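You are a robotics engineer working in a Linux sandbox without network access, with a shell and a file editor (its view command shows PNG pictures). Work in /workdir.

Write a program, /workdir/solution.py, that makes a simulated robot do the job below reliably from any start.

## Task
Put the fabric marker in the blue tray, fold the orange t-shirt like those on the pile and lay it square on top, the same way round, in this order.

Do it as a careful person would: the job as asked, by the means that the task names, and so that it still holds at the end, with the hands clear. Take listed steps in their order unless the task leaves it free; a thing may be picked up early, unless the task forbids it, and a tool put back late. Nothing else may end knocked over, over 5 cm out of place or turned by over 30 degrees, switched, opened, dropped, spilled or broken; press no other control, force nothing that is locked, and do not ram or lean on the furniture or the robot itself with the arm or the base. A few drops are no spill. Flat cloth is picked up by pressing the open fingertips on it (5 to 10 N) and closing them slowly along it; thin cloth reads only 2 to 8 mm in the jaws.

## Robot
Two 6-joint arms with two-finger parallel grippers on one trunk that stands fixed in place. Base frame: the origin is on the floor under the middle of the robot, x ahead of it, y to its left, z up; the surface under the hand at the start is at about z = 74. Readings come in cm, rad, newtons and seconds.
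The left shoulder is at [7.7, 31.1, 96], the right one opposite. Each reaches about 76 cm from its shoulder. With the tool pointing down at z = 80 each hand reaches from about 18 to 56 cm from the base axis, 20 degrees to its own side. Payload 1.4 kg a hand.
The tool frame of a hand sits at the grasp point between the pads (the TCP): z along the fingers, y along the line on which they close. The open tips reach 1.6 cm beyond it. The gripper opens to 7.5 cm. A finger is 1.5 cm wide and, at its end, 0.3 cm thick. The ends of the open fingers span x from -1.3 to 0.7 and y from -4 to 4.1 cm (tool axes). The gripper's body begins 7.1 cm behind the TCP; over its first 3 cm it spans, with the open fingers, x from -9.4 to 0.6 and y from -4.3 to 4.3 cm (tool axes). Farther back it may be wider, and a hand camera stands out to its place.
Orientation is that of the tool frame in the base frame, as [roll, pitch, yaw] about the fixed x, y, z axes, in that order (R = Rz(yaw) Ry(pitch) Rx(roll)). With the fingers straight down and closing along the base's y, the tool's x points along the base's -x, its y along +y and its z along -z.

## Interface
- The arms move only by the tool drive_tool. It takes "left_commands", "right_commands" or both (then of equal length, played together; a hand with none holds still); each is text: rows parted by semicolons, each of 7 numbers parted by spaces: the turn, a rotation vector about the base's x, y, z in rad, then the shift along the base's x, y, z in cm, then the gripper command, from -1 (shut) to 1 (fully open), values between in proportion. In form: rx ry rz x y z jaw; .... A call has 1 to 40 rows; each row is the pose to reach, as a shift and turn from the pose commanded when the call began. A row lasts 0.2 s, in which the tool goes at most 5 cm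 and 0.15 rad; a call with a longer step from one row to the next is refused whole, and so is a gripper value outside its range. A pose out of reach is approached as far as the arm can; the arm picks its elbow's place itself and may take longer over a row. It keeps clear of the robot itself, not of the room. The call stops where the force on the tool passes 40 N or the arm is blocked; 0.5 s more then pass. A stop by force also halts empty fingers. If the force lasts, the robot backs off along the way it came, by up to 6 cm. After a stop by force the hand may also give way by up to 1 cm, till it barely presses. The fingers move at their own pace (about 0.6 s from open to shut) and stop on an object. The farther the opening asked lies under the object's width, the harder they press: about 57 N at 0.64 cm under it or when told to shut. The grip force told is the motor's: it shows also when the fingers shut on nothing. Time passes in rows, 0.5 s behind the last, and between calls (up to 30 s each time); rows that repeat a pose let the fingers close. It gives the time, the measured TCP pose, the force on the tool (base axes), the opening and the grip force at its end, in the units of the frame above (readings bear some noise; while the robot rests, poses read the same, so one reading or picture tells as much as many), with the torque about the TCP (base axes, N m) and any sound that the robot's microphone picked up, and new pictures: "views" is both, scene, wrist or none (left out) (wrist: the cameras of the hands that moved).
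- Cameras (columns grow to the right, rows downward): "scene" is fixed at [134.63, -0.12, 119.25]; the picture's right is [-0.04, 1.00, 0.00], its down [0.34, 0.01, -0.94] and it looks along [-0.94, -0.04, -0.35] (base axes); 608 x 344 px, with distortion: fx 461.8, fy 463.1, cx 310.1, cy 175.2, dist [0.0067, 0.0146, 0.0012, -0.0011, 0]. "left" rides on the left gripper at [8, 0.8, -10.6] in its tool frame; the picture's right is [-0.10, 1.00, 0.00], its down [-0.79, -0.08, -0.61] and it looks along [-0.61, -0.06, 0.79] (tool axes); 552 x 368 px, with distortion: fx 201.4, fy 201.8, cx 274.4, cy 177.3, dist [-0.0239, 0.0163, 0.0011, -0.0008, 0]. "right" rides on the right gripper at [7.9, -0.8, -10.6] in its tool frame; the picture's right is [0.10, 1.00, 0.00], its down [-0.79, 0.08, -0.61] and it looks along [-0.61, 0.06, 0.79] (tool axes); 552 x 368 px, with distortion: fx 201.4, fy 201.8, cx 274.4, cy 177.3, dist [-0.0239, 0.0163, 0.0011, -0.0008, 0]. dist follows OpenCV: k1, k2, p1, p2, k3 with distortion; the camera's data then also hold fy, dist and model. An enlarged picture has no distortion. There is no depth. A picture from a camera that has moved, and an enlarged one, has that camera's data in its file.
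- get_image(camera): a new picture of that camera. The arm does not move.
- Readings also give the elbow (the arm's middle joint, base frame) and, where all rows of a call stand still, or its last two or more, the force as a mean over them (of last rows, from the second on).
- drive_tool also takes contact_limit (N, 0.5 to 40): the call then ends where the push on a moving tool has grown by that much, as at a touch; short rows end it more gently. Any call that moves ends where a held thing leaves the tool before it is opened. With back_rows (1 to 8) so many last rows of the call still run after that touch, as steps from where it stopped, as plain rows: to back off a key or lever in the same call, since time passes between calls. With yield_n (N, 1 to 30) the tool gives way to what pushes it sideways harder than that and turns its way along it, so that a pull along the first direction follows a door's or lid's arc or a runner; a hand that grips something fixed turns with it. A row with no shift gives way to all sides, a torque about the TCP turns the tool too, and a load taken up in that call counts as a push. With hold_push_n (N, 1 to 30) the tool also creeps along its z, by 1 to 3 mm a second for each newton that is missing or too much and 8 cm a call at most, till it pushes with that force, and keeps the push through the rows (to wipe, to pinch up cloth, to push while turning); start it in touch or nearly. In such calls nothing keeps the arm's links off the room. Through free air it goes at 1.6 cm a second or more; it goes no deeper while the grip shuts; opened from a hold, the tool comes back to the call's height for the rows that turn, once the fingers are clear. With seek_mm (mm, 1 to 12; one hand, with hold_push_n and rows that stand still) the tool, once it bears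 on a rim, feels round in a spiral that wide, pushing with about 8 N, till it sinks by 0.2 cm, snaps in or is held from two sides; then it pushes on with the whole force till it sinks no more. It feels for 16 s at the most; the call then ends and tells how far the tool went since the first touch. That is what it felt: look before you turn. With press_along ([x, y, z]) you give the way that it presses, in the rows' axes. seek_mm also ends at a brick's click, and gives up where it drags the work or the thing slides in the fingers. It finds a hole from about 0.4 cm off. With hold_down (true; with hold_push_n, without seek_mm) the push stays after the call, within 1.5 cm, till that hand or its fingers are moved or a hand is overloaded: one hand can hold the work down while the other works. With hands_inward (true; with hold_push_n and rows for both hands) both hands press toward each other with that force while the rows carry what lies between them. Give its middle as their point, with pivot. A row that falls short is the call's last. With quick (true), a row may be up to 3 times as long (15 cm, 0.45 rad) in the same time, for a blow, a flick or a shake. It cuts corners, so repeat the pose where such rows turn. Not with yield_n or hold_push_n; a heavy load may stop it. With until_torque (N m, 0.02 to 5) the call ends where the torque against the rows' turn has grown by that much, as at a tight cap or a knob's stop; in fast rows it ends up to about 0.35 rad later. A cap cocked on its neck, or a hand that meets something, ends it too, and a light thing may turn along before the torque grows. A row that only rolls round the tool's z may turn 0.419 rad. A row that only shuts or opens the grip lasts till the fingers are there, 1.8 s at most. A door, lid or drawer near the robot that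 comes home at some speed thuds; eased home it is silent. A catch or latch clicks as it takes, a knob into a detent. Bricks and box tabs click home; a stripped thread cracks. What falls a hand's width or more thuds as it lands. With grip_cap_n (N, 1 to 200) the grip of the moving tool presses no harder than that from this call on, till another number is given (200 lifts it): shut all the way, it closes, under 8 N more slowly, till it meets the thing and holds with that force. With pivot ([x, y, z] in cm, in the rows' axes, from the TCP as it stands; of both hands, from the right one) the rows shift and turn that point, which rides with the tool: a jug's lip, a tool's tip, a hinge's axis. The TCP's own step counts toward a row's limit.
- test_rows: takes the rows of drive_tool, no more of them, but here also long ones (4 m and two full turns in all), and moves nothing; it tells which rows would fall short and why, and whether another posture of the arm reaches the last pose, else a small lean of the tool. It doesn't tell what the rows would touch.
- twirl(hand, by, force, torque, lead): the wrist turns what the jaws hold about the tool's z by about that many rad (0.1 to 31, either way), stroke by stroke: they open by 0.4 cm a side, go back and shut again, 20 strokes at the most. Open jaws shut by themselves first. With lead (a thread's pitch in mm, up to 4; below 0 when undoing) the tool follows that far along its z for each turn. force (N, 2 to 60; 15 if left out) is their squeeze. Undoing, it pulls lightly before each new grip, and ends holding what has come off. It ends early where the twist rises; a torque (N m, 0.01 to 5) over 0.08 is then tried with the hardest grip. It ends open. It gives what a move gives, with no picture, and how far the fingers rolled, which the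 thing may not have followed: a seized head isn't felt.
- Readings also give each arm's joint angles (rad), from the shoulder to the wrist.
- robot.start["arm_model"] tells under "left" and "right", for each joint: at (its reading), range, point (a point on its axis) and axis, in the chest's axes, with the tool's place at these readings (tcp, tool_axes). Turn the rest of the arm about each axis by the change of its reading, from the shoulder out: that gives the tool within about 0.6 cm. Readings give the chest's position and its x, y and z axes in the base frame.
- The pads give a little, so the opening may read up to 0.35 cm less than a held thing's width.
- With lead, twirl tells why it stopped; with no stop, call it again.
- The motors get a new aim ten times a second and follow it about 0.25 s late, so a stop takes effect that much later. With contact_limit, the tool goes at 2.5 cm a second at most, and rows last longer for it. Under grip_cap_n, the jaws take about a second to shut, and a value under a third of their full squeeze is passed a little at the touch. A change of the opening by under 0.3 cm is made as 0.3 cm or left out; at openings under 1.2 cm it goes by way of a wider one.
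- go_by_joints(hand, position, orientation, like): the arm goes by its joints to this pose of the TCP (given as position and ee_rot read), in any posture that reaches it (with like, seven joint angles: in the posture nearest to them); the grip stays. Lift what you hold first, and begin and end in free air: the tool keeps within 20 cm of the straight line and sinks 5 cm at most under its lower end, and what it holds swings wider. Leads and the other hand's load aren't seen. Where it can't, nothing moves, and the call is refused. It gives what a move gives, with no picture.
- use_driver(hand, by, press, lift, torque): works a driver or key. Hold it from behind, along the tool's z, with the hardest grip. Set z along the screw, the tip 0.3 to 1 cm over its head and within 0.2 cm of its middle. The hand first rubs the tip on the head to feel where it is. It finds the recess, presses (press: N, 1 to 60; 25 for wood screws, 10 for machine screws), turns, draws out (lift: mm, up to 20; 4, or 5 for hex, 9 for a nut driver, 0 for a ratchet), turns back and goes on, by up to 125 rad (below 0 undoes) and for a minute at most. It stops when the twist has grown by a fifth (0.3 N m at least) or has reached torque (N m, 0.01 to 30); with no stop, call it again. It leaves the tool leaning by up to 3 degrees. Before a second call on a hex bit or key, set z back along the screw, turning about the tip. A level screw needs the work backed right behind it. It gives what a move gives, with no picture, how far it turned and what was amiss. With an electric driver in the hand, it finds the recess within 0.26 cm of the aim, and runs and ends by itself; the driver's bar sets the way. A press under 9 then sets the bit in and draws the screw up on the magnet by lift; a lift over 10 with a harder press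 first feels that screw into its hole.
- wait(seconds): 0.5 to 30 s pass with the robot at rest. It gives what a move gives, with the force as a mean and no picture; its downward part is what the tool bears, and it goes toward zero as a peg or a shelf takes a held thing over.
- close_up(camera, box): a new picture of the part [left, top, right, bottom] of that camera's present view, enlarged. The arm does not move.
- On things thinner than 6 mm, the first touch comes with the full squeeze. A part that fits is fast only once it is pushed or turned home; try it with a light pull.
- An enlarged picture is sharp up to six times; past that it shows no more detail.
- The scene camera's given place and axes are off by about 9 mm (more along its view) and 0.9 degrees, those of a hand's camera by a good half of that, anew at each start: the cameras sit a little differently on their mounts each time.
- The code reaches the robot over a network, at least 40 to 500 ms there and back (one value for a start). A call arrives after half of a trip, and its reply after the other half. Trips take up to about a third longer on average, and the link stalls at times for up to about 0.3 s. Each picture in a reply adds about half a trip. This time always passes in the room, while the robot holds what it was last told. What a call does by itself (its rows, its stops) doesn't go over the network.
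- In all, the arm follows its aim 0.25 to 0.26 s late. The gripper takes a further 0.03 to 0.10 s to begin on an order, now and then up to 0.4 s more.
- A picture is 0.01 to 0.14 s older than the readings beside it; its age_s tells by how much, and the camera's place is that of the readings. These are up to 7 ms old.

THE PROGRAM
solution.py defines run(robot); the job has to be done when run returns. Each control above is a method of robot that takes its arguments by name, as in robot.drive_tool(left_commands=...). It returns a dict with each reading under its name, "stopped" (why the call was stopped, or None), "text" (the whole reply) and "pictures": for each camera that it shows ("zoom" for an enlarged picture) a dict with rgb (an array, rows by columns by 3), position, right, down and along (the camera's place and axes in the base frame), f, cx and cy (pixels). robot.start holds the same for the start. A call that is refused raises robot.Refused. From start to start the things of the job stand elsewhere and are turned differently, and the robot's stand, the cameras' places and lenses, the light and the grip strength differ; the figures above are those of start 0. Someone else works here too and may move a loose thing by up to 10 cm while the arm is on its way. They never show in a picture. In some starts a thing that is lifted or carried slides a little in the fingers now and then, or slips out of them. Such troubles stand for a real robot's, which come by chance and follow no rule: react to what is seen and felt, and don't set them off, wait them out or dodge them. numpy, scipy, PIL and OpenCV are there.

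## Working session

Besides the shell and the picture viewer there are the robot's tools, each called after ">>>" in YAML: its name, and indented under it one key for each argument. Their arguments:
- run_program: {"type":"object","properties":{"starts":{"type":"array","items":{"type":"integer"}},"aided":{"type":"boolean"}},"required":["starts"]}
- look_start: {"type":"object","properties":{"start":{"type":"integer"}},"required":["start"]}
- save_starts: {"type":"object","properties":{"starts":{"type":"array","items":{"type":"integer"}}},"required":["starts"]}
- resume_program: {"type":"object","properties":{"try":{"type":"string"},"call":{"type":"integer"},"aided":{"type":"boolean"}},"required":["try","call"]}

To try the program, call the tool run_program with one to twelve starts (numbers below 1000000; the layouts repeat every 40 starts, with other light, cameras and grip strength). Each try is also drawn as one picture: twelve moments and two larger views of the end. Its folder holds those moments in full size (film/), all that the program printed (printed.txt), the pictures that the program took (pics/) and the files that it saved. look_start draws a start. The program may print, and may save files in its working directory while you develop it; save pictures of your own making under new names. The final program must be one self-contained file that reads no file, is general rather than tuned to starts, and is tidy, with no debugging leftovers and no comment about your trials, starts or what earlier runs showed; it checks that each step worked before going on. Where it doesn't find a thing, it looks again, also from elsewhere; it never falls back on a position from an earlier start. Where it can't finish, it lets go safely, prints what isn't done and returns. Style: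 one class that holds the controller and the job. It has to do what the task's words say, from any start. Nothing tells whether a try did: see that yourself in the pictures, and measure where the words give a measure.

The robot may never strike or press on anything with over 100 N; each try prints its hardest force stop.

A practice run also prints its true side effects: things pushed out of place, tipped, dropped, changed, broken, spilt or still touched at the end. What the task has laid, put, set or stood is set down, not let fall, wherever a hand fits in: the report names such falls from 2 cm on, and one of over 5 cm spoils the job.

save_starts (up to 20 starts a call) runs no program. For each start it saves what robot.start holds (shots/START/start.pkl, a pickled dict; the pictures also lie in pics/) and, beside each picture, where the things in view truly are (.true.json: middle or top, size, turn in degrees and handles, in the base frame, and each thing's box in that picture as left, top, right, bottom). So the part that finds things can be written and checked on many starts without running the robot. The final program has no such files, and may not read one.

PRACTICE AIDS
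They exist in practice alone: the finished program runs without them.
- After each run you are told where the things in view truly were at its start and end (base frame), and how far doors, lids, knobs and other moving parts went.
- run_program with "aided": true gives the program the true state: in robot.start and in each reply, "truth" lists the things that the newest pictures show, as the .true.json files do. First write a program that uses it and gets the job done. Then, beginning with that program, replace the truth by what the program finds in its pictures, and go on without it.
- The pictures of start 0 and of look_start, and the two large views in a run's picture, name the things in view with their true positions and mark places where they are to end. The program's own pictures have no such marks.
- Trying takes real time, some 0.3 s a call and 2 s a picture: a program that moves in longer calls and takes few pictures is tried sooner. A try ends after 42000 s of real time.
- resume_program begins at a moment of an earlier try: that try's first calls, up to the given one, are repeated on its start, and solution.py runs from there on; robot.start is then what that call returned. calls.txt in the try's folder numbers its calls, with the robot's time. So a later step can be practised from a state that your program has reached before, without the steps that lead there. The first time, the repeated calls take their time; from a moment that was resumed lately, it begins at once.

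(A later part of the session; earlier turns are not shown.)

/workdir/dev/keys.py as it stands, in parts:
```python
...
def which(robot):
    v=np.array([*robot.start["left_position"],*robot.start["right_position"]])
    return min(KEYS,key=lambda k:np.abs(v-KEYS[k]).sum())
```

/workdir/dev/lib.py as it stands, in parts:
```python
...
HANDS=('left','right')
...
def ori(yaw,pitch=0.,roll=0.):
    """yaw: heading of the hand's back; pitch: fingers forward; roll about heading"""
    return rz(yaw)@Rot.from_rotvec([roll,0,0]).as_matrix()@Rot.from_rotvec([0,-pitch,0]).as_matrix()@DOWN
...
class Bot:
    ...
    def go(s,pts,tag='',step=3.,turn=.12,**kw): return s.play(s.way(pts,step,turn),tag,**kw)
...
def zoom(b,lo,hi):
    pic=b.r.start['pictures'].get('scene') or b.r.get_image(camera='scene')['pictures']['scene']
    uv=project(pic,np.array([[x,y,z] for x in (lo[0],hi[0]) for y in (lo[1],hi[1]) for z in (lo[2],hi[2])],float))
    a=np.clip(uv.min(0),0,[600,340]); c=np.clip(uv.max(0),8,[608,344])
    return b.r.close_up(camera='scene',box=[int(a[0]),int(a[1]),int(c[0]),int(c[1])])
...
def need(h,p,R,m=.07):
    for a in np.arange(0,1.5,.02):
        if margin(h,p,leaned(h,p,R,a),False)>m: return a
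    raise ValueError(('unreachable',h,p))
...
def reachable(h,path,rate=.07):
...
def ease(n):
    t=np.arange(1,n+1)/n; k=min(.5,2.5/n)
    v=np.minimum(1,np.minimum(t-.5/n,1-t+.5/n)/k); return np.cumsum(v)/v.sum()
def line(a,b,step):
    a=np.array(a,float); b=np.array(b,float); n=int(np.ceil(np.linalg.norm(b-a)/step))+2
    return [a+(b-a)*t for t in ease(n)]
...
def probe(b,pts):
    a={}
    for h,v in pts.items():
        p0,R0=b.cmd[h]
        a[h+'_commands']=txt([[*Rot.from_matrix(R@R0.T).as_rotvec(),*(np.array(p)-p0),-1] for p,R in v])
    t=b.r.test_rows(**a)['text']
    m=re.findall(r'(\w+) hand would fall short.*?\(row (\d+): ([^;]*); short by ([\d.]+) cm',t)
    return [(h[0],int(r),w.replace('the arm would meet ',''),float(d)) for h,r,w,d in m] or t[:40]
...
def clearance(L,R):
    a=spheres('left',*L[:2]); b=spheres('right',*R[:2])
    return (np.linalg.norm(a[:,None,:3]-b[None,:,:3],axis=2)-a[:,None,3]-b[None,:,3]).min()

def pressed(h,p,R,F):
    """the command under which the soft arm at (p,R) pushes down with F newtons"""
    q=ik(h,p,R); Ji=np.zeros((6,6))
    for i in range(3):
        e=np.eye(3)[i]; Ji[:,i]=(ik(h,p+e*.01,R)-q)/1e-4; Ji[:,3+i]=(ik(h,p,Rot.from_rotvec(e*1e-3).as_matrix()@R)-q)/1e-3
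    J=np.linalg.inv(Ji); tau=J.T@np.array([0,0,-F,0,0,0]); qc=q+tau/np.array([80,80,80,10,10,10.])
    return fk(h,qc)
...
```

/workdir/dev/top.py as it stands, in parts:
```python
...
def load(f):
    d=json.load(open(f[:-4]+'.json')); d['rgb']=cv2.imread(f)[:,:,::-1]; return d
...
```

View /workdir/pics/a.png

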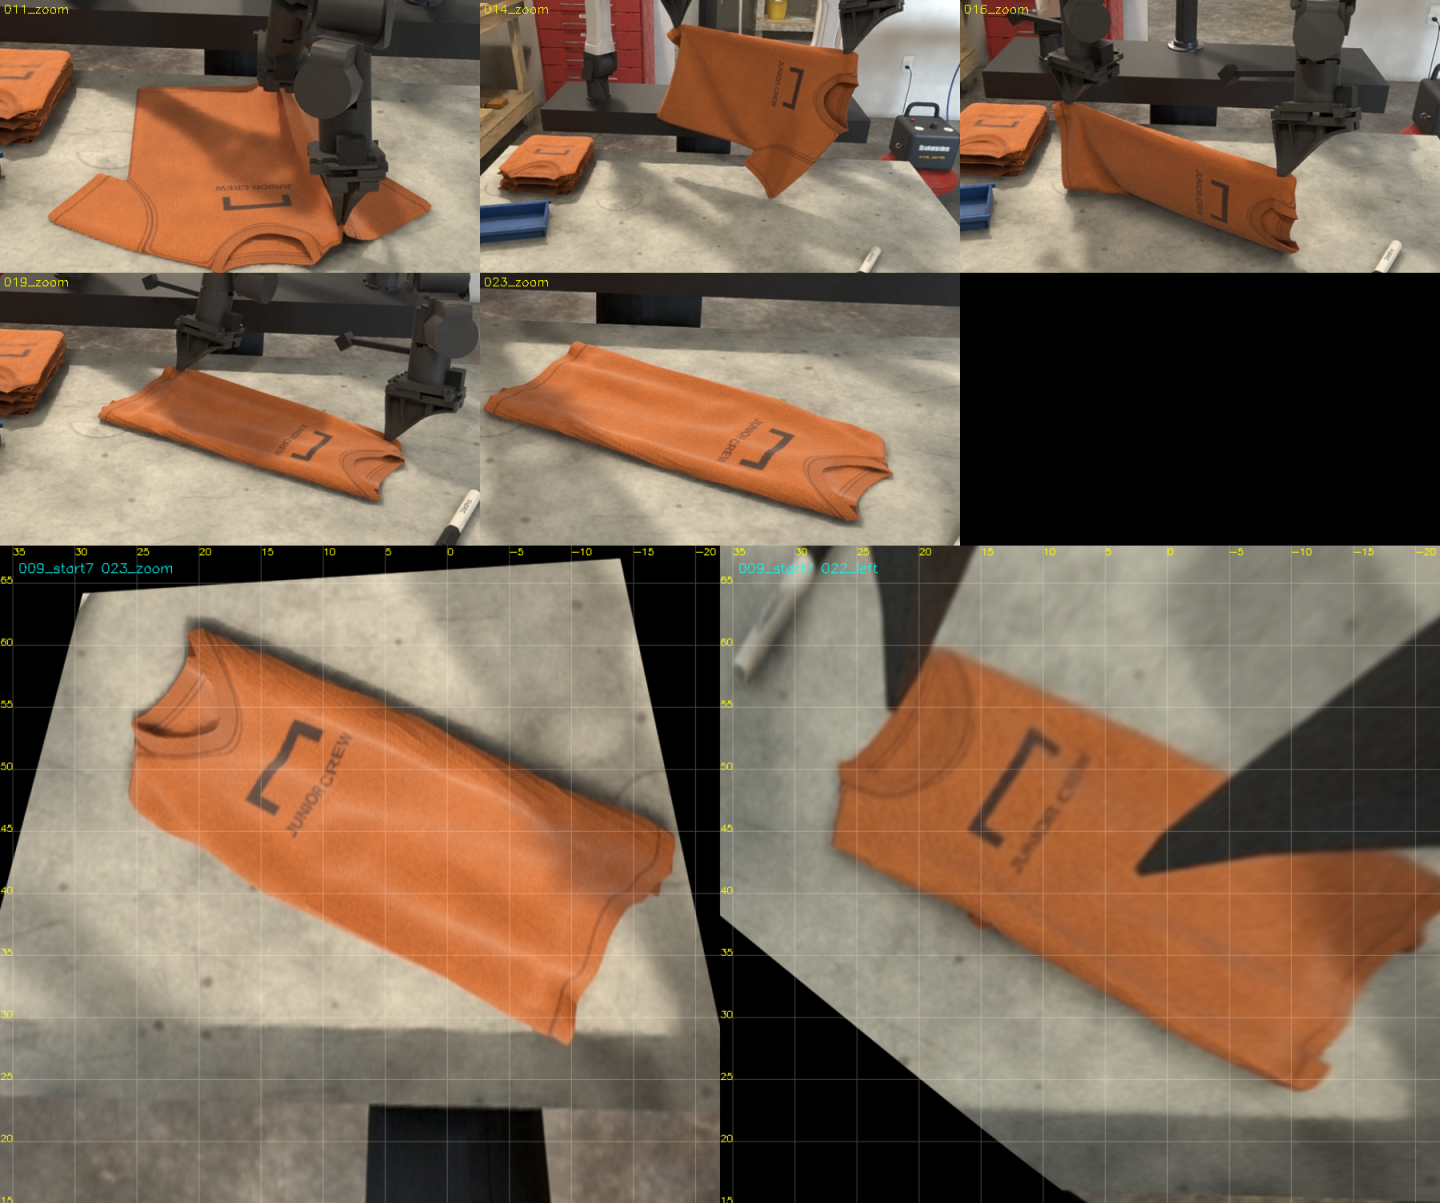

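```bash
cd /workdir && cat dev/fake.py; python3 - <<'E'
import json,numpy as np
exec(open('dev/lib.py').read())
t=json.load(open('shots/0/pics/000_scene.true.json')); print(json.dumps(t)[:1800])
E
```

```text
"""kinematic stand-in for the robot, to catch refused rows before a real try"""
import sys,pickle,numpy as np,importlib.util,copy
from scipy.spatial.transform import Rotation as Rot
sys.path.insert(0,'/workdir/dev'); import lib
class Fake:
    class Refused(Exception): pass
    def __init__(s,k):
        s.start=pickle.load(open(f'/workdir/shots/{k}/start.pkl','rb')); s.r=dict(s.start); s.t=0
        s.c={h:(np.array(s.r[h+'_position']),Rot.from_euler('xyz',s.r[h+'_ee_rot'])) for h in ('left','right')}
    def drive_tool(s,**a):
        r=dict(s.r)
        for h in ('left','right'):
            if h+'_commands' not in a: continue
            rows=np.array([[float(x) for x in l.split()] for l in a[h+'_commands'].split(';')]); assert len(rows)<=40
            p0,R0=s.c[h]; pp,Rp=p0,R0
            for i,w in enumerate(rows):
                p=p0+w[3:6]; R=Rot.from_rotvec(w[:3])*R0
                assert np.linalg.norm(p-pp)<=5.001 and (R*Rp.inv()).magnitude()<=.1501,(h,i,np.linalg.norm(p-pp),(R*Rp.inv()).magnitude())
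                m=lib.margin(h,p,R.as_matrix())
                if m<0: print('   !! out of reach',h,i,p,m)
                pp,Rp=p,R
            if 'hold_push_n' in a: p=p.copy()
            s.c[h]=(p,R); r[h+'_position']=list(p); r[h+'_ee_rot']=list(R.as_euler('xyz')); r[h+'_grip_width']=max(.3,(w[6]+1)*3.75)
        s.t+=len(rows)*.2+.7; r['t']=s.t; s.r=r; return r
    def close_up(s,**a): return s.r
    def get_image(s,**a): return s.r
    def wait(s,**a): return s.r
if __name__=='__main__':
    sp=importlib.util.spec_from_file_location('sol','/workdir/solution.py'); m=importlib.util.module_from_spec(sp); sp.loader.exec_module(m)
    for k in sys.argv[1:]: m.run(Fake(int(k)))
{"time_s": 0.0, "things": [{"name": "fabric marker", "centre": [50.5, 30.7, 74.8], "size": [13.6, 2.0, 1.7], "yaw": 8.0, "tilt": 0, "foot_top_z": [74.0, 75.7], "box": [468, 226, 506, 266]}, {"name": "blue tray", "top": [63.6, -37.5, 74.4], "size": [17.0, 7.0], "yaw": -72.0}, {"name": "orange t-shirt", "centre": [42.8, 1.0, 74.2], "corners": [[52.5, 27.0, 74.3], [18.5, 16.0, 74.2], [20.9, -17.2, 74.2], [56.0, -23.3, 74.3]], "top_z": 74.8, "own_corners": [[18.5, 16.0, 74.2], [20.9, -17.2, 74.2], [56.0, -23.3, 74.3], [52.5, 27.0, 74.3]], "lies_open": 1.0, "neck": [63.1, 2.5, 74.2], "box": [205, 187, 471, 284]}, {"name": "folded orange t-shirt", "centre": [30.0, -32.4, 79.2], "size": [18.9, 22.9, 2.1], "yaw": -89.0, "tilt": 0, "foot_top_z": [78.2, 80.2], "box": [148, 165, 238, 201]}, {"name": "folded orange t-shirt", "centre": [30.1, -32.3, 77.1], "size": [18.9, 22.9, 2.1], "yaw": -88.0, "tilt": 0, "foot_top_z": [75.8, 78.3], "box": [150, 174, 239, 209]}, {"name": "folded orange t-shirt", "centre": [30.6, -33.0, 75.0], "size": [18.9, 22.9, 2.1], "yaw": -90.0, "tilt": 0, "foot_top_z": [73.8, 76.2], "box":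 [147, 183, 238, 218]}]}
```

```bash
cd /workdir && cat > dev/kin2.py <<'E'
import json,numpy as np
exec(open('/workdir/dev/lib.py').read())
def unit(a): return np.array([np.cos(a),np.sin(a),0])
Z=np.array([0,0,1.])
PILES={}
for k in range(40):
    t=json.load(open(f'/workdir/shots/{k}/pics/000_scene.true.json'))['things']
    p=max((x for x in t if x['name'].startswith('folded')),key=lambda x:x['centre'][2]); PILES[k]=(np.array(p['centre'][:2]+[0.]),np.radians(p['yaw']+90))
if __name__=='__main__':
  for k,(c,a) in PILES.items():
    eu,ev=unit(a),unit(a+np.pi/2)
    nl=c-eu*11.45+ev*8; nr=c-eu*11.45-ev*8; fl=c+eu*11.45+ev*8; fr=c+eu*11.45-ev*8
    def nd(h,p,R):
        try: return np.degrees(need(h,p,R))
        except: return -1
    print(k,c[:2],'%.0f'%np.degrees(a),'nearL %.1f nearR %.1f'%(nl[0],nr[0]),'lean top L %.0f R %.0f  end L %.0f'%(nd('left',fl+Z*104,ori(a-np.pi/2)),nd('right',fr+Z*104,ori(a-np.pi/2)),nd('left',nl+Z*83,ori(a-np.pi/2))))
E
python3 dev/kin2.py
```

```text
0 [ 30.  -32.4] 1 nearL 18.4 nearR 18.7 lean top L 56 R 9  end L 19
1 [ 31.1 -35.8] -1 nearL 19.8 nearR 19.5 lean top L 65 R 10  end L 28
2 [ 31.5 -37.2] 6 nearL 19.3 nearR 20.9 lean top L 65 R 13  end L 33
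3 [ 30.8 -32.2] -2 nearL 19.6 nearR 19.1 lean top L 58 R 9  end L 18
4 [ 29.1 -36.6] 0 nearL 17.7 nearR 17.7 lean top L 64 R 10  end L 29
5 [ 31.1 -32. ] -5 nearL 20.4 nearR 19.0 lean top L 60 R 9  end L 17
6 [ 31.5 -35.1] 5 nearL 19.4 nearR 20.8 lean top L 62 R 11  end L 29
7 [ 30.1 -36.8] -2 nearL 18.9 nearR 18.4 lean top L 66 R 10  end L 29
8 [ 30.1 -33.3] 3 nearL 18.2 nearR 19.1 lean top L 57 R 9  end L 23
9 [ 31.  -32.7] 3 nearL 19.1 nearR 20.0 lean top L 57 R 10  end L 22
10 [ 30.6 -34.4] -5 nearL 19.9 nearR 18.5 lean top L 64 R 9  end L 22
11 [ 31.5 -32.6] -5 nearL 20.8 nearR 19.4 lean top L 61 R 9  end L 18
12 [ 30.1 -30. ] 0 nearL 18.7 nearR 18.7 lean top L 53 R 8  end L 14
13 [ 29.9 -31.5] 1 nearL 18.3 nearR 18.6 lean top L 55 R 9  end L 18
14 [ 31.6 -37.1] 3 nearL 19.7 nearR 20.6 lean top L 66 R 11  end L 32
15 [ 31.3 -31.3] 5 nearL 19.2 nearR 20.6 lean top L 54 R 10  end L 19
16 [ 31.  -35.1] 6 nearL 18.8 nearR 20.4 lean top L 61 R 11  end L 29
17 [ 31.1 -37.2] 2 nearL 19.4 nearR 19.9 lean top L 66 R 11  end L 32
18 [ 31.7 -35.9] 5 nearL 19.6 nearR 21.0 lean top L 63 R 11  end L 31
19 [ 31.1 -32.8] -7 nearL 20.7 nearR 18.8 lean top L 62 R 9  end L 18
20 [ 31.2 -33.3] -5 nearL 20.5 nearR 19.1 lean top L 62 R 9  end L 21
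21 [ 30.5 -34.2] -2 nearL 19.3 nearR 18.8 lean top L 62 R 9  end L 23
22 [ 30.8 -30.4] 3 nearL 18.9 nearR 19.8 lean top L 53 R 9  end L 17
23 [ 31.6 -35.3] -7 nearL 21.2 nearR 19.3 lean top L 68 R 10  end L 24
24 [ 31.1 -30.5] -7 nearL 20.7 nearR 18.8 lean top L 57 R 8  end L 13
25 [ 31.3 -37.8] -1 nearL 20.0 nearR 19.7 lean top L 70 R 11  end L 32
26 [ 30.5 -37.5] 0 nearL 19.1 nearR 19.1 lean top L 68 R 11  end L 31
27 [ 31. -34.] -9 nearL 20.9 nearR 18.4 lean top L 65 R 9  end L 21
28 [ 31.4 -28.8] -4 nearL 20.5 nearR 19.4 lean top L 54 R 8  end L 10
29 [ 32.3 -34.1] 2 nearL 20.6 nearR 21.1 lean top L 62 R 11  end L 25
30 [ 31.7 -35.7] 4 nearL 19.7 nearR 20.8 lean top L 63 R 11  end L 30
31 [ 31.6 -37.3] 0 nearL 20.2 nearR 20.2 lean top L 69 R 11  end L 31
32 [ 31.7 -28.6] -1 nearL 20.4 nearR 20.1 lean top L 53 R 9  end L 11
33 [ 30.3 -30.2] 4 nearL 18.3 nearR 19.4 lean top L 52 R 9  end L 16
34 [ 29.3 -34.7] 1 nearL 17.7 nearR 18.0 lean top L 60 R 9  end L 25
35 [ 31.5 -36. ] 0 nearL 20.1 nearR 20.1 lean top L 65 R 11  end L 29
36 [ 31.5 -30.2] 0 nearL 20.1 nearR 20.1 lean top L 54 R 9  end L 15
37 [ 30.9 -36. ] 10 nearL 18.2 nearR 21.0 lean top L 60 R 11  end L 32
38 [ 32.3 -35.6] 1 nearL 20.7 nearR 21.0 lean top L 65 R 11  end L 29
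39 [ 31.5 -34.6] -4 nearL 20.6 nearR 19.5 lean top L 65 R 10  end L 24
```

```bash
cd /workdir && python3 - <<'E'
import json,numpy as np
P={}
for k in range(40):
    t=json.load(open(f'/workdir/shots/{k}/pics/000_scene.true.json'))['things']
    p=max((x for x in t if x['name'].startswith('folded')),key=lambda x:x['centre'][2]); P[k]=[*p['centre'][:2],p['yaw']+90]
    m=[x for x in t if 'marker' in x['name']]
    if m: print(k,m[0]['centre'][:2],m[0]['yaw'],end=' | ')
open('dev/keys.py','a').write('\nPILES=%s\n'%P)
E
cat > dev/e6.py <<'E'
def unit(a): return np.array([np.cos(a),np.sin(a),0])
Z=np.array([0,0,1.])
def run(robot):
    b=Bot(robot); k=which(robot)
    V=dict(Hr=21.5,sr=-11,bulge=1,ratio=1.15,roll=.3,se=9.5,w2=3.2,F2=8,d0=1,dz=1,um=21.5,vl=1.7,vr=17.2,pl=.5,pr=.35,phi=40)
    V.update(VAR.get(k,{})); print(k,V,file=b.out)
    w=3.2; F=7.5
    th=.0713; eu=unit(th); ev=unit(th+np.pi/2); O=np.array([19.7,-.6,0])
    vc=9.7; U={'left':40.,'right':2.2}; L=U['left']-U['right']
    P={h:O+eu*U[h]+ev*vc for h in HANDS}; pit={'left':.42,'right':-.38}
    R={h:ori(th,pit[h]) for h in HANDS}
    def pinch(P,R,w,F,z):
        b.go({h:[(*pressed(h,P[h]+Z*z,R[h],F),w)] for h in HANDS},'press',step=1.2)
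        b.play({h:[(b.cmd[h][0]-Z*.06*(i+1),b.cmd[h][1],w*max(0,1-(i+1)/5)) for i in range(6)] for h in HANDS},'pinch')
    b.go({'left':[([32,25,95],ori(0),w),(P['left']+Z*86,R['left'],w),(P['left']+Z*77,R['left'],w)],'right':[([30,-15,95],ori(0),w),([25,-2,86],R['right'],w),(P['right']+Z*77,R['right'],w)]},'above',step=[4,4,2.5])
    pinch(P,R,w,F,75.9)
    b.go({'left':[(P['left']+Z*80.5,R['left'],0)],'right':[(P['right']+Z*80-ev*2.5,R['right'],0)]},'up',step=2.4)
    if min(b.last[h+'_grip_width'] for h in HANDS)<.05: return
    phi=np.radians(V['phi']); C=np.array([42.8,4,0]); e1=unit(phi); e2=unit(phi+np.pi/2)
    def poses(c,a,H,t=1,rl=0):
        return {h:(c+unit(a)*sg*(L+.6)/2+Z*(74+H),Rot.from_rotvec(-unit(a)*rl).as_matrix()@ori(a,pit[h]*(1-t)+(.3*t if h=='left' else -.1*t)),0) for h,sg in (('left',1),('right',-1))}
    def play(ps,tag,**kw): b.play({h:[p[h] for p in ps] for h in HANDS},tag,**kw)
    H0=37.5; Hr=V['Hr']; sr=V['sr']; s0=sr+(H0-Hr)*V['ratio']; se=V['se']
    c0=(b.cmd['left'][0]+b.cmd['right'][0])/2; H=c0[2]-74; c0[2]=0; d=b.cmd['left'][0]-b.cmd['right'][0]; a0=np.arctan2(d[1],d[0]); c1=C+e2*s0
    play([poses(c0+(c1-c0)*t,a0+(phi-a0)*(1-(1-t)**1.6),H+(H0-H)*t,t) for t in ease(14)]+[poses(c1,phi,H0)],'lift')
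    play([poses(C+e2*s,phi,H) for s,H in line([s0,H0],[sr,Hr],2.5)],'stage1')
    zoom(b,[20,-25,74],[68,30,100])
    play([poses(C+e2*(sr+(se-sr)*t+V['bulge']*2.83*t*(1-t)),phi,Hr+(2.8-Hr)*t+V['bulge']*2.83*t*(1-t),1,V['roll']*t) for t in ease(13)],'stage2')
    b.go({h:[(b.cmd[h][0]+Z*.2,None,2.5),(b.cmd[h][0]+Z*.5,None,2.5),(b.cmd[h][0]+e2*1.+Z*3,None,2.5),(b.cmd[h][0]+e2*1.5+Z*9,None,2.5)] for h in HANDS},'release',step=3)
    w=V['w2']; M=C+e1*(V['um']-21.1); P={'left':M+e2*(se-V['vl']),'right':M+e2*(se-V['vr'])}; pit={'left':V['pl'],'right':V['pr']}
    R={'left':ori(phi-np.pi/2,pit['left']),'right':ori(phi+np.pi/2-.1,pit['right'])}
    b.go({'left':[(C+e2*22+Z*98,ori(phi-np.pi/2,.2),7.5)],'right':[(C-e2*20-e1*6+Z*98,ori(phi+1.,.2),7.5)]},'away',step=4.5,turn=.14,views='wrist')
    zoom(b,[20,-20,74],[68,28,78])
    b.go({h:[(P[h]+Z*84,R[h],w),(P[h]+Z*78,R[h],w)] for h in HANDS},'above2',step=[4,2.5],views='wrist')
    pinch(P,R,w,V['F2'],76.3)
    D=np.linalg.norm(P['left']-P['right'])+.3
    def poses(c,a,z,t=1,rl=0):
        return {h:(c+unit(a+np.pi/2)*sg*D/2+Z*z,Rot.from_rotvec(unit(a+np.pi/2)*rl).as_matrix()@ori(a-sg*np.pi/2-(.1 if sg<0 else 0),pit[h]),0) for h,sg in (('left',1),('right',-1))}
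    c0=(P['left']+P['right'])/2
    play([poses(c0,phi,z) for z, in line([78],[100],3)],'lift2',views='wrist')
    zoom(b,[25,-15,74],[60,20,104])
    if min(b.last[h+'_grip_width'] for h in HANDS)<.05: return
    px,py,pa=PILES[k]; pa=np.radians(pa); pc=np.array([px,py,0]); pu=unit(pa)
    zt=80.2+23.2+V['dz']; c1=pc+pu*(11.45+V['d0'])
    play([poses(c0+(c1-c0)*t,phi+(pa-phi)*min(1,t*1.3),100+(max(zt,104.5)-100)*min(1,t*3)) for t in ease(17)]+[poses(c1,pa,zt)]*2,'carry')
    zoom(b,[18,-50,76],[50,-15,108])
    c2=pc-pu*10.7
    play([poses(c1+(c2-c1)*t+pu*-V['bulge']*2.83*t*(1-t),pa,zt+(84.2-zt)*t+V['bulge']*2.83*t*(1-t)) for t in ease(15)],'lay',views='wrist')
    zoom(b,[15,-50,74],[48,-18,90])
    b.go({h:[(b.cmd[h][0]+Z*.2+pu*.3,None,2.),(b.cmd[h][0]+Z*.5+pu*.3,None,2.),(b.cmd[h][0]+Z*8+pu*.5,None,2.)] for h in HANDS},'release2',step=3)
    b.go({'left':[([28,-10,100],ori(-1.3,.5),7.5),([32,15,100],ori(-.5,.2),7.5)],'right':[([24,-42,98],ori(.9,.2),7.5),([36,py,103],ori(0,.1),7.5)]},'away2',step=4.5,turn=.14,views='wrist')
    zoom(b,[15,-50,74],[48,-18,86])
E
echo "VAR={}" > dev/var.py; cat dev/lib.py dev/keys.py dev/var.py dev/e6.py > solution.py; for k in 25 32; do python3 dev/fake.py $k; cut -c1-110 out.txt; done
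```

```text
0 [50.5, 30.7] 8.0 | 1 [49.9, 38.8] -33.0 | 2 [55.5, 35.6] -27.0 | 3 [37.6, 32.4] 11.0 | 4 [40.2, 27.3] -10.0 | 5 [56.3, 31.7] 10.0 | 6 [55.0, 37.9] -49.0 | 7 [61.0, 31.8] -33.0 | 8 [53.9, 35.7] -42.0 | 9 [50.4, 38.8] 4.0 | 10 [48.8, 39.6] 10.0 | 11 [40.9, 34.7] -9.0 | 12 [46.7, 37.9] -47.0 | 13 [50.3, 35.1] -2.0 | 14 [44.3, 34.3] -45.0 | 15 [40.8, 28.8] 2.0 | 16 [47.2, 36.9] -24.0 | 17 [61.7, 32.9] -3.0 | 18 [39.5, 29.2] -51.0 | 19 [50.3, 37.1] -15.0 | 20 [50.1, 33.1] -30.0 | 21 [37.6, 26.2] 4.0 | 22 [55.3, 36.5] 2.0 | 23 [56.4, 33.1] 3.0 | 24 [38.5, 41.1] -1.0 | 25 [42.0, 38.2] -32.0 | 26 [42.2, 35.8] -49.0 | 27 [38.1, 29.2] 2.0 | 28 [54.1, 37.0] 7.0 | 29 [38.3, 25.3] 0.0 | 30 [37.0, 30.5] -17.0 | 31 [50.2, 36.1] -39.0 | 32 [36.2, 35.9] -8.0 | 33 [40.7, 40.6] -45.0 | 34 [36.6, 30.1] -32.0 | 35 [43.8, 38.9] 0.0 | 36 [44.9, 39.3] -45.0 | 37 [40.1, 41.7] 13.0 | 38 [46.4, 39.8] -13.0 | 39 [50.0, 40.2] -5.0 | 25 {'Hr': 21.5, 'sr': -11, 'bulge': 1, 'ratio': 1.15, 'roll': 0.3, 'se': 9.5, 'w2': 3.2, 'F2': 8, 'd0': 1, 'dz
above c=4.8 t=4.3 real=0 | l p=[58.91 11.92 77.  ] dp=[-0. -0.  0.] F=[-0.5 -0.3  0.1] w=3.20 g=0 | r p=[21.2 
press c=6.1 t=6.0 real=0 | l p=[56.1  12.81 72.31] dp=[-0. -0. -0.] F=[-0.5 -0.3  0.1] w=3.20 g=0 | r p=[21.91
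pinch c=6.3 t=7.9 real=0 | l p=[56.1  12.81 71.95] dp=[-0. -0. -0.] F=[-0.5 -0.3  0.1] w=0.30 g=0 | r p=[21.91
up c=6.4 t=9.4 real=0 | l p=[58.91 11.92 80.5 ] dp=[-0. -0.  0.] F=[-0.5 -0.3  0.1] w=0.30 g=0 | r p=[21.38  6
lift c=5.8 t=13.1 real=0 | l p=[ 52.75  22.01 111.5 ] dp=[-0. -0.  0.] F=[-0.5 -0.3  0.1] w=0.30 g=0 | r p=[ 2
stage1 c=11.7 t=16.2 real=0 | l p=[64.58  7.91 95.5 ] dp=[-0. -0.  0.] F=[-0.5 -0.3  0.1] w=0.30 g=0 | r p=[ 3
stage2 c=10.2 t=19.5 real=0 | l p=[51.4  23.62 76.8 ] dp=[ 0. -0.  0.] F=[-0.5 -0.3  0.1] w=0.30 g=0 | r p=[21
release c=11.2 t=21.4 real=0 | l p=[50.44 24.77 85.8 ] dp=[ 0. -0.  0.] F=[-0.5 -0.3  0.1] w=2.50 g=0 | r p=[2
away c=8.6 t=24.5 real=0 | l p=[28.66 20.85 98.  ] dp=[0. 0. 0.] F=[-0.5 -0.3  0.1] w=7.50 g=0 | r p=[ 51.06 -
above2 c=4.3 t=26.8 real=0 | l p=[38.09 10.23 78.  ] dp=[0. 0. 0.] F=[-0.5 -0.3  0.1] w=3.20 g=0 | r p=[48.06 
press c=4.6 t=28.5 real=0 | l p=[35.47 11.91 74.25] dp=[ 0.  0. -0.] F=[-0.5 -0.3  0.1] w=3.20 g=0 | r p=[46.6
pinch c=6.0 t=30.4 real=0 | l p=[35.47 11.91 73.89] dp=[ 0.  0. -0.] F=[-0.5 -0.3  0.1] w=0.30 g=0 | r p=[46.6
lift2 c=4.5 t=33.3 real=0 | l p=[ 38.    10.35 100.  ] dp=[0. 0. 0.] F=[-0.5 -0.3  0.1] w=0.30 g=0 | r p=[ 48.
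carry c=4.6 t=37.8 real=1 | l p=[ 43.89 -30.12 104.4 ] dp=[ 0. -0.  0.] F=[-0.5 -0.3  0.1] w=0.30 g=0 | r p=[ 
lay c=3.8 t=41.5 real=1 | l p=[ 20.74 -29.71  84.2 ] dp=[-0. -0.  0.] F=[-0.5 -0.3  0.1] w=0.30 g=0 | r p=[ 20
release2 c=4.0 t=43.2 real=1 | l p=[ 21.24 -29.72  92.2 ] dp=[-0. -0.  0.] F=[-0.5 -0.3  0.1] w=2.00 g=0 | r p
away2 c=6.6 t=46.3 real=1 | l p=[ 32.  15. 100.] dp=[0. 0. 0.] F=[-0.5 -0.3  0.1] w=7.50 g=0 | r p=[ 36.  -37.
32 {'Hr': 21.5, 'sr': -11, 'bulge': 1, 'ratio': 1.15, 'roll': 0.3, 'se': 9.5, 'w2': 3.2, 'F2': 8, 'd0': 1, 'dz
above c=4.8 t=4.1 real=0 | l p=[58.91 11.92 77.  ] dp=[-0. -0.  0.] F=[-0.3  0.7  0.2] w=3.20 g=0 | r p=[21.2 
press c=6.1 t=5.8 real=0 | l p=[56.1  12.81 72.31] dp=[-0. -0. -0.] F=[-0.3  0.7  0.2] w=3.20 g=0 | r p=[21.91
pinch c=6.3 t=7.7 real=0 | l p=[56.1  12.81 71.95] dp=[-0. -0. -0.] F=[-0.3  0.7  0.2] w=0.30 g=0 | r p=[21.91
up c=6.4 t=9.2 real=0 | l p=[58.91 11.92 80.5 ] dp=[-0. -0.  0.] F=[-0.3  0.7  0.2] w=0.30 g=0 | r p=[21.38  6
lift c=5.8 t=12.9 real=0 | l p=[ 52.75  22.01 111.5 ] dp=[-0. -0.  0.] F=[-0.3  0.7  0.2] w=0.30 g=0 | r p=[ 2
stage1 c=11.7 t=16.0 real=0 | l p=[64.58  7.92 95.5 ] dp=[-0. -0.  0.] F=[-0.3  0.7  0.2] w=0.30 g=0 | r p=[ 3
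stage2 c=10.2 t=19.3 real=0 | l p=[51.4  23.62 76.8 ] dp=[ 0. -0.  0.] F=[-0.3  0.7  0.2] w=0.30 g=0 | r p=[21
release c=11.2 t=21.2 real=0 | l p=[50.44 24.77 85.8 ] dp=[ 0. -0.  0.] F=[-0.3  0.7  0.2] w=2.50 g=0 | r p=[2
away c=8.6 t=24.3 real=0 | l p=[28.66 20.85 98.  ] dp=[0. 0. 0.] F=[-0.3  0.7  0.2] w=7.50 g=0 | r p=[ 51.06 -
above2 c=4.3 t=26.6 real=0 | l p=[38.09 10.23 78.  ] dp=[0. 0. 0.] F=[-0.3  0.7  0.2] w=3.20 g=0 | r p=[48.06 
press c=4.6 t=28.3 real=0 | l p=[35.47 11.91 74.25] dp=[ 0.  0. -0.] F=[-0.3  0.7  0.2] w=3.20 g=0 | r p=[46.6
pinch c=6.0 t=30.2 real=0 | l p=[35.47 11.91 73.89] dp=[ 0.  0. -0.] F=[-0.3  0.7  0.2] w=0.30 g=0 | r p=[46.6
lift2 c=4.5 t=33.1 real=0 | l p=[ 38.    10.35 100.  ] dp=[0. 0. 0.] F=[-0.3  0.7  0.2] w=0.30 g=0 | r p=[ 48.
carry c=4.6 t=37.6 real=1 | l p=[ 44.29 -20.92 104.4 ] dp=[ 0. -0.  0.] F=[-0.3  0.7  0.2] w=0.30 g=0 | r p=[ 
lay c=4.5 t=41.3 real=1 | l p=[ 21.14 -20.51  84.2 ] dp=[-0. -0.  0.] F=[-0.3  0.7  0.2] w=0.30 g=0 | r p=[ 20
release2 c=4.5 t=43.0 real=1 | l p=[ 21.64 -20.52  92.2 ] dp=[-0. -0.  0.] F=[-0.3  0.7  0.2] w=2.00 g=0 | r p
away2 c=7.7 t=45.9 real=1 | l p=[ 32.  15. 100.] dp=[0. 0. 0.] F=[-0.3  0.7  0.2] w=7.50 g=0 | r p=[ 36.  -28.
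```

```bash
cd /workdir && cat > dev/p7.py <<'E'
def unit(a): return np.array([np.cos(a),np.sin(a),0])
Z=np.array([0,0,1.])
def run(robot):
    b=Bot(robot); k=which(robot)
    def test(tag,L,R,via=None):
        L=reachable('left',[(*L,0)])[0]; R=reachable('right',[(*R,0)])[0]
        d=L[0]-R[0]; d/=np.linalg.norm(d)
        vl=reachable('left',[(L[0]+d*7+Z*max(0,95-L[0][2])+[3,0,0],L[1],0)])[0]; vr=reachable('right',[(R[0]-d*3+Z*max(0,95-L[0][2])+[2,0,0],R[1],0)])[0]
        r=probe(b,{'left':[([34,25,98],ori(-.5,.2)),vl[:2],L[:2]],'right':[([34,-30,98],ori(.8,.2)),vr[:2],R[:2]]})
        print(tag,'c=%.1f'%clearance(L,R),r,file=b.out)
    phi=np.radians(40); C=np.array([42.8,4,0]); e1=unit(phi); e2=unit(phi+np.pi/2)
    if k==0:
      for D in (15.5,14.5,13.5):
        for pl,pr in ((.5,.35),(.5,.2),(.35,.2),(.5,0),(.6,.35)):
            test('g2 D%.1f %.2f %.2f'%(D,pl,pr),(C+e2*7.8+Z*76,ori(phi-np.pi/2,pl)),(C+e2*(7.8-D)+Z*76,ori(phi+np.pi/2-.1,pr)))
      for x in (21.5,20.5,19.5,18.5):
        for pt in (-.1,.1,-.3):
          test('hem x%.1f p%.1f'%(x,pt),(np.array([51,23,77.]),ori(phi,.3)),(np.array([x,-1,76.8]),Rot.from_rotvec(-e1*.3).as_matrix()@ori(phi,pt)))
    else:
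      for j in ((25,4) if k==1 else (37,32)):
        px,py,pa=PILES[j]; pa=np.radians(pa); pc=np.array([px,py,0]); pu=unit(pa); pv=unit(pa+np.pi/2)
        for u,z in ((13,104.5),(2,95),(-10.7,84.2),(-11.5,83.2),(-12.3,83.2)):
          for pl,pr in ((.5,.35),(.65,.45)):
            test('pile %d u%.1f %.2f'%(j,u,pl),(pc+pu*u+pv*7.9+Z*z,ori(pa-np.pi/2,pl)),(pc+pu*u-pv*7.9+Z*z,ori(pa+np.pi/2-.1,pr)))
E
cat dev/lib.py dev/keys.py dev/p7.py > solution.py
```

```text
(no output)
```

>>> run_program:
  starts: [0,1,2]
  aided: true

```text
start 0: the program ran to its end; ended at 8 s after 27 calls; force stops 0; side effects: none; picture: runs/010_start0/film.png
truly, at the start (base frame, cm): fabric marker middle [50.5, 30.7, 74.8], turned 8.0 degrees; blue tray top [63.6, -37.5, 74.4], turned -72.0 degrees; orange t-shirt middle [42.8, 1.0, 74.2], its own corners (two of the hem, then the upper outer ends) [[18.5, 16.0, 74.2], [20.9, -17.2, 74.2], [56.0, -23.3, 74.3], [52.5, 27.0, 74.3]], the middle of its top edge [63.1, 2.5, 74.2], 100% lying open; folded orange t-shirt middle [30.0, -32.4, 79.2], turned -89.0 degrees; folded orange t-shirt middle [30.1, -32.3, 77.1], turned -88.0 degrees; folded orange t-shirt middle [30.6, -33.0, 75.0], turned -90.0 degrees
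truly, at the end (base frame, cm): fabric marker middle [50.5, 30.7, 74.8], turned 8.0 degrees; blue tray top [63.6, -37.5, 74.4], turned -72.0 degrees; orange t-shirt middle [42.8, 1.0, 74.2], its own corners (two of the hem, then the upper outer ends) [[18.5, 16.0, 74.2], [20.9, -17.2, 74.2], [56.0, -23.3, 74.3], [52.5, 27.0, 74.3]], the middle of its top edge [63.1, 2.5, 74.2], 100% lying open; folded orange t-shirt middle [30.0, -32.4, 79.2], turned -89.0 degrees; folded orange t-shirt middle [30.1, -32.3, 77.1], turned -88.0 degrees; folded orange t-shirt middle [30.6, -33.0, 75.0], turned -90.0 degrees

start 1: the program ran to its end; ended at 2 s after 20 calls; force stops 0; side effects: none; picture: runs/010_start1/film.png
truly, at the start (base frame, cm): fabric marker middle [49.9, 38.8, 74.8], turned -33.0 degrees; blue tray top [62.7, -36.3, 74.4], turned -77.0 degrees; orange t-shirt middle [42.8, 1.0, 74.2], its own corners (two of the hem, then the upper outer ends) [[18.5, 16.0, 74.2], [20.9, -17.2, 74.2], [56.0, -23.3, 74.3], [52.5, 27.0, 74.3]], the middle of its top edge [63.1, 2.5, 74.2], 100% lying open; folded orange t-shirt middle [31.1, -35.8, 79.2], turned -91.0 degrees; folded orange t-shirt middle [31.0, -35.8, 77.1], turned -90.0 degrees; folded orange t-shirt middle [31.5, -36.6, 75.0], turned -93.0 degrees; blue tray middle [62.7, -36.3, 75.5], turned -77.0 degrees
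truly, at the end (base frame, cm): fabric marker middle [49.9, 38.8, 74.8], turned -33.0 degrees; blue tray top [62.7, -36.3, 74.4], turned -77.0 degrees; orange t-shirt middle [42.8, 1.0, 74.2], its own corners (two of the hem, then the upper outer ends) [[18.5, 16.0, 74.2], [20.9, -17.2, 74.2], [56.0, -23.3, 74.3], [52.5, 27.0, 74.3]], the middle of its top edge [63.1, 2.5, 74.2], 100% lying open; folded orange t-shirt middle [31.1, -35.8, 79.2], turned -91.0 degrees; folded orange t-shirt middle [31.0, -35.8, 77.1], turned -90.0 degrees; folded orange t-shirt middle [31.5, -36.6, 75.0], turned -93.0 degrees; blue tray middle [62.7, -36.3, 75.5], turned -77.0 degrees

start 2: the program ran to its end; ended at 1 s after 20 calls; force stops 0; side effects: none; picture: runs/010_start2/film.png
truly, at the start (base frame, cm): fabric marker middle [55.5, 35.6, 74.8], turned -27.0 degrees; blue tray top [64.5, -37.2, 74.4], turned -93.0 degrees; orange t-shirt middle [42.8, 1.0, 74.2], its own corners (two of the hem, then the upper outer ends) [[18.5, 16.0, 74.2], [20.9, -17.2, 74.2], [56.0, -23.3, 74.3], [52.5, 27.0, 74.3]], the middle of its top edge [63.1, 2.5, 74.2], 100% lying open; folded orange t-shirt middle [31.5, -37.2, 79.2], turned -84.0 degrees; folded orange t-shirt middle [31.6, -36.7, 77.1], turned -83.0 degrees; folded orange t-shirt middle [32.3, -37.3, 75.0], turned -85.0 degrees
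truly, at the end (base frame, cm): fabric marker middle [55.5, 35.6, 74.8], turned -27.0 degrees; blue tray top [64.5, -37.2, 74.4], turned -93.0 degrees; orange t-shirt middle [42.8, 1.0, 74.2], its own corners (two of the hem, then the upper outer ends) [[18.5, 16.0, 74.2], [20.9, -17.2, 74.2], [56.0, -23.3, 74.3], [52.5, 27.0, 74.3]], the middle of its top edge [63.1, 2.5, 74.2], 100% lying open; folded orange t-shirt middle [31.5, -37.2, 79.2], turned -84.0 degrees; folded orange t-shirt middle [31.6, -36.7, 77.1], turned -83.0 degrees; folded orange t-shirt middle [32.3, -37.3, 75.0], turned -85.0 degrees
```

```bash
cd /workdir && cat runs/010_start*/out.txt | cut -c1-150
```

```text
g2 D15.5 0.50 0.35 c=4.3 every row is in reach
g2 D15.5 0.50 0.20 c=2.9 every row is in reach
g2 D15.5 0.35 0.20 c=1.2 every row is in reach
g2 D15.5 0.50 0.00 c=1.8 every row is in reach
g2 D15.5 0.60 0.35 c=5.4 every row is in reach
g2 D14.5 0.50 0.35 c=3.3 every row is in reach
g2 D14.5 0.50 0.20 c=1.9 every row is in reach
g2 D14.5 0.35 0.20 c=0.2 every row is in reach
g2 D14.5 0.50 0.00 c=1.0 every row is in reach
g2 D14.5 0.60 0.35 c=4.4 every row is in reach
g2 D13.5 0.50 0.35 c=2.3 every row is in reach
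g2 D13.5 0.50 0.20 c=1.0 every row is in reach
g2 D13.5 0.35 0.20 c=-0.7 every row is in reach
g2 D13.5 0.50 0.00 c=0.3 every row is in reach
g2 D13.5 0.60 0.35 c=3.4 every row is in reach
hem x21.5 p-0.1 c=11.9 [('r', 3, "the robot's body", 5.1)]
hem x21.5 p0.1 c=14.3 [('r', 3, "the robot's body", 6.9)]
hem x21.5 p-0.3 c=8.5 every row is in reach
hem x20.5 p-0.1 c=13.0 [('r', 3, "the robot's body", 7.7)]
hem x20.5 p0.1 c=13.9 [('r', 3, "the robot's body", 8.6)]
hem x20.5 p-0.3 c=9.6 [('r', 3, "the robot's body", 6.2)]
hem x19.5 p-0.1 c=13.7 [('r', 3, "the robot's body", 10.7)]
hem x19.5 p0.1 c=13.5 [('r', 3, "the robot's body", 10.5)]
hem x19.5 p-0.3 c=10.7 [('r', 3, "the robot's body", 11.3)]
hem x18.5 p-0.1 c=13.4 [('r', 3, "the robot's body", 11.9)]
hem x18.5 p0.1 c=13.2 [('r', 3, "the robot's body", 12.1)]
hem x18.5 p-0.3 c=11.8 [('r', 3, "the robot's body", 11.8)]
pile 25 u13.0 0.50 c=10.6 every row is in reach
pile 25 u13.0 0.65 c=11.4 every row is in reach
pile 25 u2.0 0.50 c=8.6 every row is in reach
pile 25 u2.0 0.65 c=10.0 every row is in reach
pile 25 u-10.7 0.50 c=3.8 [('l', 3, "the robot's body", 1.0)]
pile 25 u-10.7 0.65 c=4.2 [('l', 3, "the robot's body", 1.0)]
pile 25 u-11.5 0.50 c=3.2 [('l', 3, "the robot's body", 3.3), ('r', 3, "the robot's body", 1.6)]
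pile 25 u-11.5 0.65 c=3.5 [('l', 3, "the robot's body", 3.3), ('r', 3, "the robot's body", 1.7)]
pile 25 u-12.3 0.50 c=2.5 [('l', 3, "the robot's body", 5.0), ('r', 3, "the robot's body", 3.4)]
pile 25 u-12.3 0.65 c=2.8 [('l', 3, "the robot's body", 4.9), ('r', 3, "the robot's body", 3.4)]
pile 4 u13.0 0.50 c=10.2 every row is in reach
pile 4 u13.0 0.65 c=11.6 every row is in reach
pile 4 u2.0 0.50 c=7.8 every row is in reach
pile 4 u2.0 0.65 c=9.1 every row is in reach
pile 4 u-10.7 0.50 c=1.7 [('l', 3, "the robot's body", 4.1), ('r', 3, "the robot's body", 2.9)]
pile 4 u-10.7 0.65 c=2.1 [('l', 3, "the robot's body", 3.9), ('r', 3, "the robot's body", 2.8)]
pile 4 u-11.5 0.50 c=1.2 [('l', 3, "the robot's body", 5.1), ('r', 3, "the robot's body", 3.9)]
pile 4 u-11.5 0.65 c=1.5 [('l', 3, "the robot's body", 5.1), ('r', 3, "the robot's body", 3.6)]
pile 4 u-12.3 0.50 c=0.5 [('l', 3, 'the other arm', 6.6), ('r', 3, "the robot's body", 3.9)]
pile 4 u-12.3 0.65 c=0.7 [('l', 3, "the robot's body", 5.9), ('r', 3, "the robot's body", 3.6)]
pile 37 u13.0 0.50 c=9.3 every row is in reach
pile 37 u13.0 0.65 c=10.3 every row is in reach
pile 37 u2.0 0.50 c=7.5 every row is in reach
pile 37 u2.0 0.65 c=8.1 every row is in reach
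pile 37 u-10.7 0.50 c=2.6 [('l', 3, "the robot's body", 4.1)]
pile 37 u-10.7 0.65 c=2.6 [('l', 3, "the robot's body", 4.1)]
pile 37 u-11.5 0.50 c=2.2 [('l', 3, "the robot's body", 5.0)]
pile 37 u-11.5 0.65 c=2.0 [('l', 3, "the robot's body", 5.1)]
pile 37 u-12.3 0.50 c=1.5 [('l', 3, 'the other arm', 6.9)]
pile 37 u-12.3 0.65 c=1.3 [('l', 3, 'the other arm', 6.8)]
pile 32 u13.0 0.50 c=9.0 every row is in reach
pile 32 u13.0 0.65 c=10.6 every row is in reach
pile 32 u2.0 0.50 c=5.8 every row is in reach
pile 32 u2.0 0.65 c=7.3 every row is in reach
pile 32 u-10.7 0.50 c=4.5 every row is in reach
pile 32 u-10.7 0.65 c=7.1 every row is in reach
pile 32 u-11.5 0.50 c=4.5 [('l', 3, "the robot's body", 2.0), ('r', 3, "the robot's body", 2.8)]
pile 32 u-11.5 0.65 c=7.0 [('l', 3, "the robot's body", 2.0), ('r', 3, "the robot's body", 2.6)]
pile 32 u-12.3 0.50 c=4.5 [('l', 3, "the robot's body", 3.8), ('r', 3, "the robot's body", 4.4)]
pile 32 u-12.3 0.65 c=6.8 [('l', 3, "the robot's body", 3.8), ('r', 3, "the robot's body", 4.1)]
```

```bash
cd /workdir && python3 - <<'E'
s=open('dev/p7.py').read()
s=s.replace("    def test(","    b.go({h:[(None,None,0.)]*3 for h in HANDS})\n    def test(")
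s=s.replace("for D in (15.5,14.5,13.5)","for D in ()").replace("((13,104.5),(2,95),(-10.7,84.2),(-11.5,83.2),(-12.3,83.2))","((-10.7,84.2),(-11.5,83.2),(-12.3,83.2))").replace("((.5,.35),(.65,.45))","((.5,.35),(.75,.35))")
s=s.replace("    if k==0:","    if 1:").replace("    else:\n","    if 1:\n").replace("((25,4) if k==1 else (37,32))","(25,4,37,32)")
open('dev/p7.py','w').write(s)
E
cat dev/lib.py dev/keys.py dev/p7.py > solution.py
```

```text
(no output)
```

>>> run_program:
  starts: [0]
  aided: true

```text
start 0: the program ran to its end; ended at 13 s after 37 calls; force stops 0; side effects: none; picture: runs/011_start0/film.png
truly, at the start (base frame, cm): fabric marker middle [50.5, 30.7, 74.8], turned 8.0 degrees; blue tray top [63.6, -37.5, 74.4], turned -72.0 degrees; orange t-shirt middle [42.8, 1.0, 74.2], its own corners (two of the hem, then the upper outer ends) [[18.5, 16.0, 74.2], [20.9, -17.2, 74.2], [56.0, -23.3, 74.3], [52.5, 27.0, 74.3]], the middle of its top edge [63.1, 2.5, 74.2], 100% lying open; folded orange t-shirt middle [30.0, -32.4, 79.2], turned -89.0 degrees; folded orange t-shirt middle [30.1, -32.3, 77.1], turned -88.0 degrees; folded orange t-shirt middle [30.6, -33.0, 75.0], turned -90.0 degrees
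truly, at the end (base frame, cm): fabric marker middle [50.5, 30.7, 74.8], turned 8.0 degrees; blue tray top [63.6, -37.5, 74.4], turned -72.0 degrees; orange t-shirt middle [42.8, 1.0, 74.2], its own corners (two of the hem, then the upper outer ends) [[18.5, 16.0, 74.2], [20.9, -17.2, 74.2], [56.0, -23.3, 74.3], [52.5, 27.0, 74.3]], the middle of its top edge [63.1, 2.5, 74.2], 100% lying open; folded orange t-shirt middle [30.0, -32.4, 79.2], turned -89.0 degrees; folded orange t-shirt middle [30.1, -32.3, 77.1], turned -88.0 degrees; folded orange t-shirt middle [30.6, -33.0, 75.0], turned -90.0 degrees
```

```bash
cd /workdir && cat runs/011_start*/out.txt | cut -c1-150
```

```text
 c=42.1 t=1.9 real=5 | l p=[26.72 46.06 99.91] dp=[ 0.01 -0.01  0.  ] F=[-0.5  0.  -0.1] w=0.00 g=44 | r p=[ 30.13 -14.39  98.37] dp=[ 0.02 -0.02  0. 
     shirt [[[18.5,16.0,74.2],[20.9,-17.2,74.2],[56.0,-23.3,74.3],[52.5,27.0,74.3]],[63.1,2.5,74.2],74.8,1.0]
hem x21.5 p-0.1 c=11.9 every row is in reach
hem x21.5 p0.1 c=14.3 every row is in reach
hem x21.5 p-0.3 c=8.5 every row is in reach
hem x20.5 p-0.1 c=13.0 every row is in reach
hem x20.5 p0.1 c=13.9 [('r', 3, "the robot's body", 4.2)]
hem x20.5 p-0.3 c=9.6 every row is in reach
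hem x19.5 p-0.1 c=13.7 [('r', 3, "the robot's body", 4.2)]
hem x19.5 p0.1 c=13.5 [('r', 3, "the robot's body", 5.1)]
hem x19.5 p-0.3 c=10.7 every row is in reach
hem x18.5 p-0.1 c=13.4 [('r', 3, "the robot's body", 5.7)]
hem x18.5 p0.1 c=13.2 [('r', 3, "the robot's body", 6.8)]
hem x18.5 p-0.3 c=11.8 [('r', 3, "the robot's body", 4.2)]
pile 25 u-10.7 0.50 c=3.8 every row is in reach
pile 25 u-10.7 0.75 c=4.2 every row is in reach
pile 25 u-11.5 0.50 c=3.2 every row is in reach
pile 25 u-11.5 0.75 c=3.6 every row is in reach
pile 25 u-12.3 0.50 c=2.5 every row is in reach
pile 25 u-12.3 0.75 c=2.9 every row is in reach
pile 4 u-10.7 0.50 c=1.7 every row is in reach
pile 4 u-10.7 0.75 c=2.3 every row is in reach
pile 4 u-11.5 0.50 c=1.2 [('l', 3, "the robot's body", 0.6)]
pile 4 u-11.5 0.75 c=1.7 [('l', 3, "the robot's body", 0.9)]
pile 4 u-12.3 0.50 c=0.5 [('l', 3, "the robot's body", 1.9)]
pile 4 u-12.3 0.75 c=1.0 [('l', 3, "the robot's body", 2.2)]
pile 37 u-10.7 0.50 c=2.6 every row is in reach
pile 37 u-10.7 0.75 c=2.4 every row is in reach
pile 37 u-11.5 0.50 c=2.2 every row is in reach
pile 37 u-11.5 0.75 c=1.7 [('l', 3, "the robot's body", 1.3)]
pile 37 u-12.3 0.50 c=1.5 [('l', 3, "the robot's body", 1.6)]
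pile 37 u-12.3 0.75 c=1.0 [('l', 3, "the robot's body", 1.9)]
pile 32 u-10.7 0.50 c=4.5 every row is in reach
pile 32 u-10.7 0.75 c=7.4 every row is in reach
pile 32 u-11.5 0.50 c=4.5 every row is in reach
pile 32 u-11.5 0.75 c=7.3 every row is in reach
pile 32 u-12.3 0.50 c=4.5 every row is in reach
pile 32 u-12.3 0.75 c=7.3 every row is in reach
```

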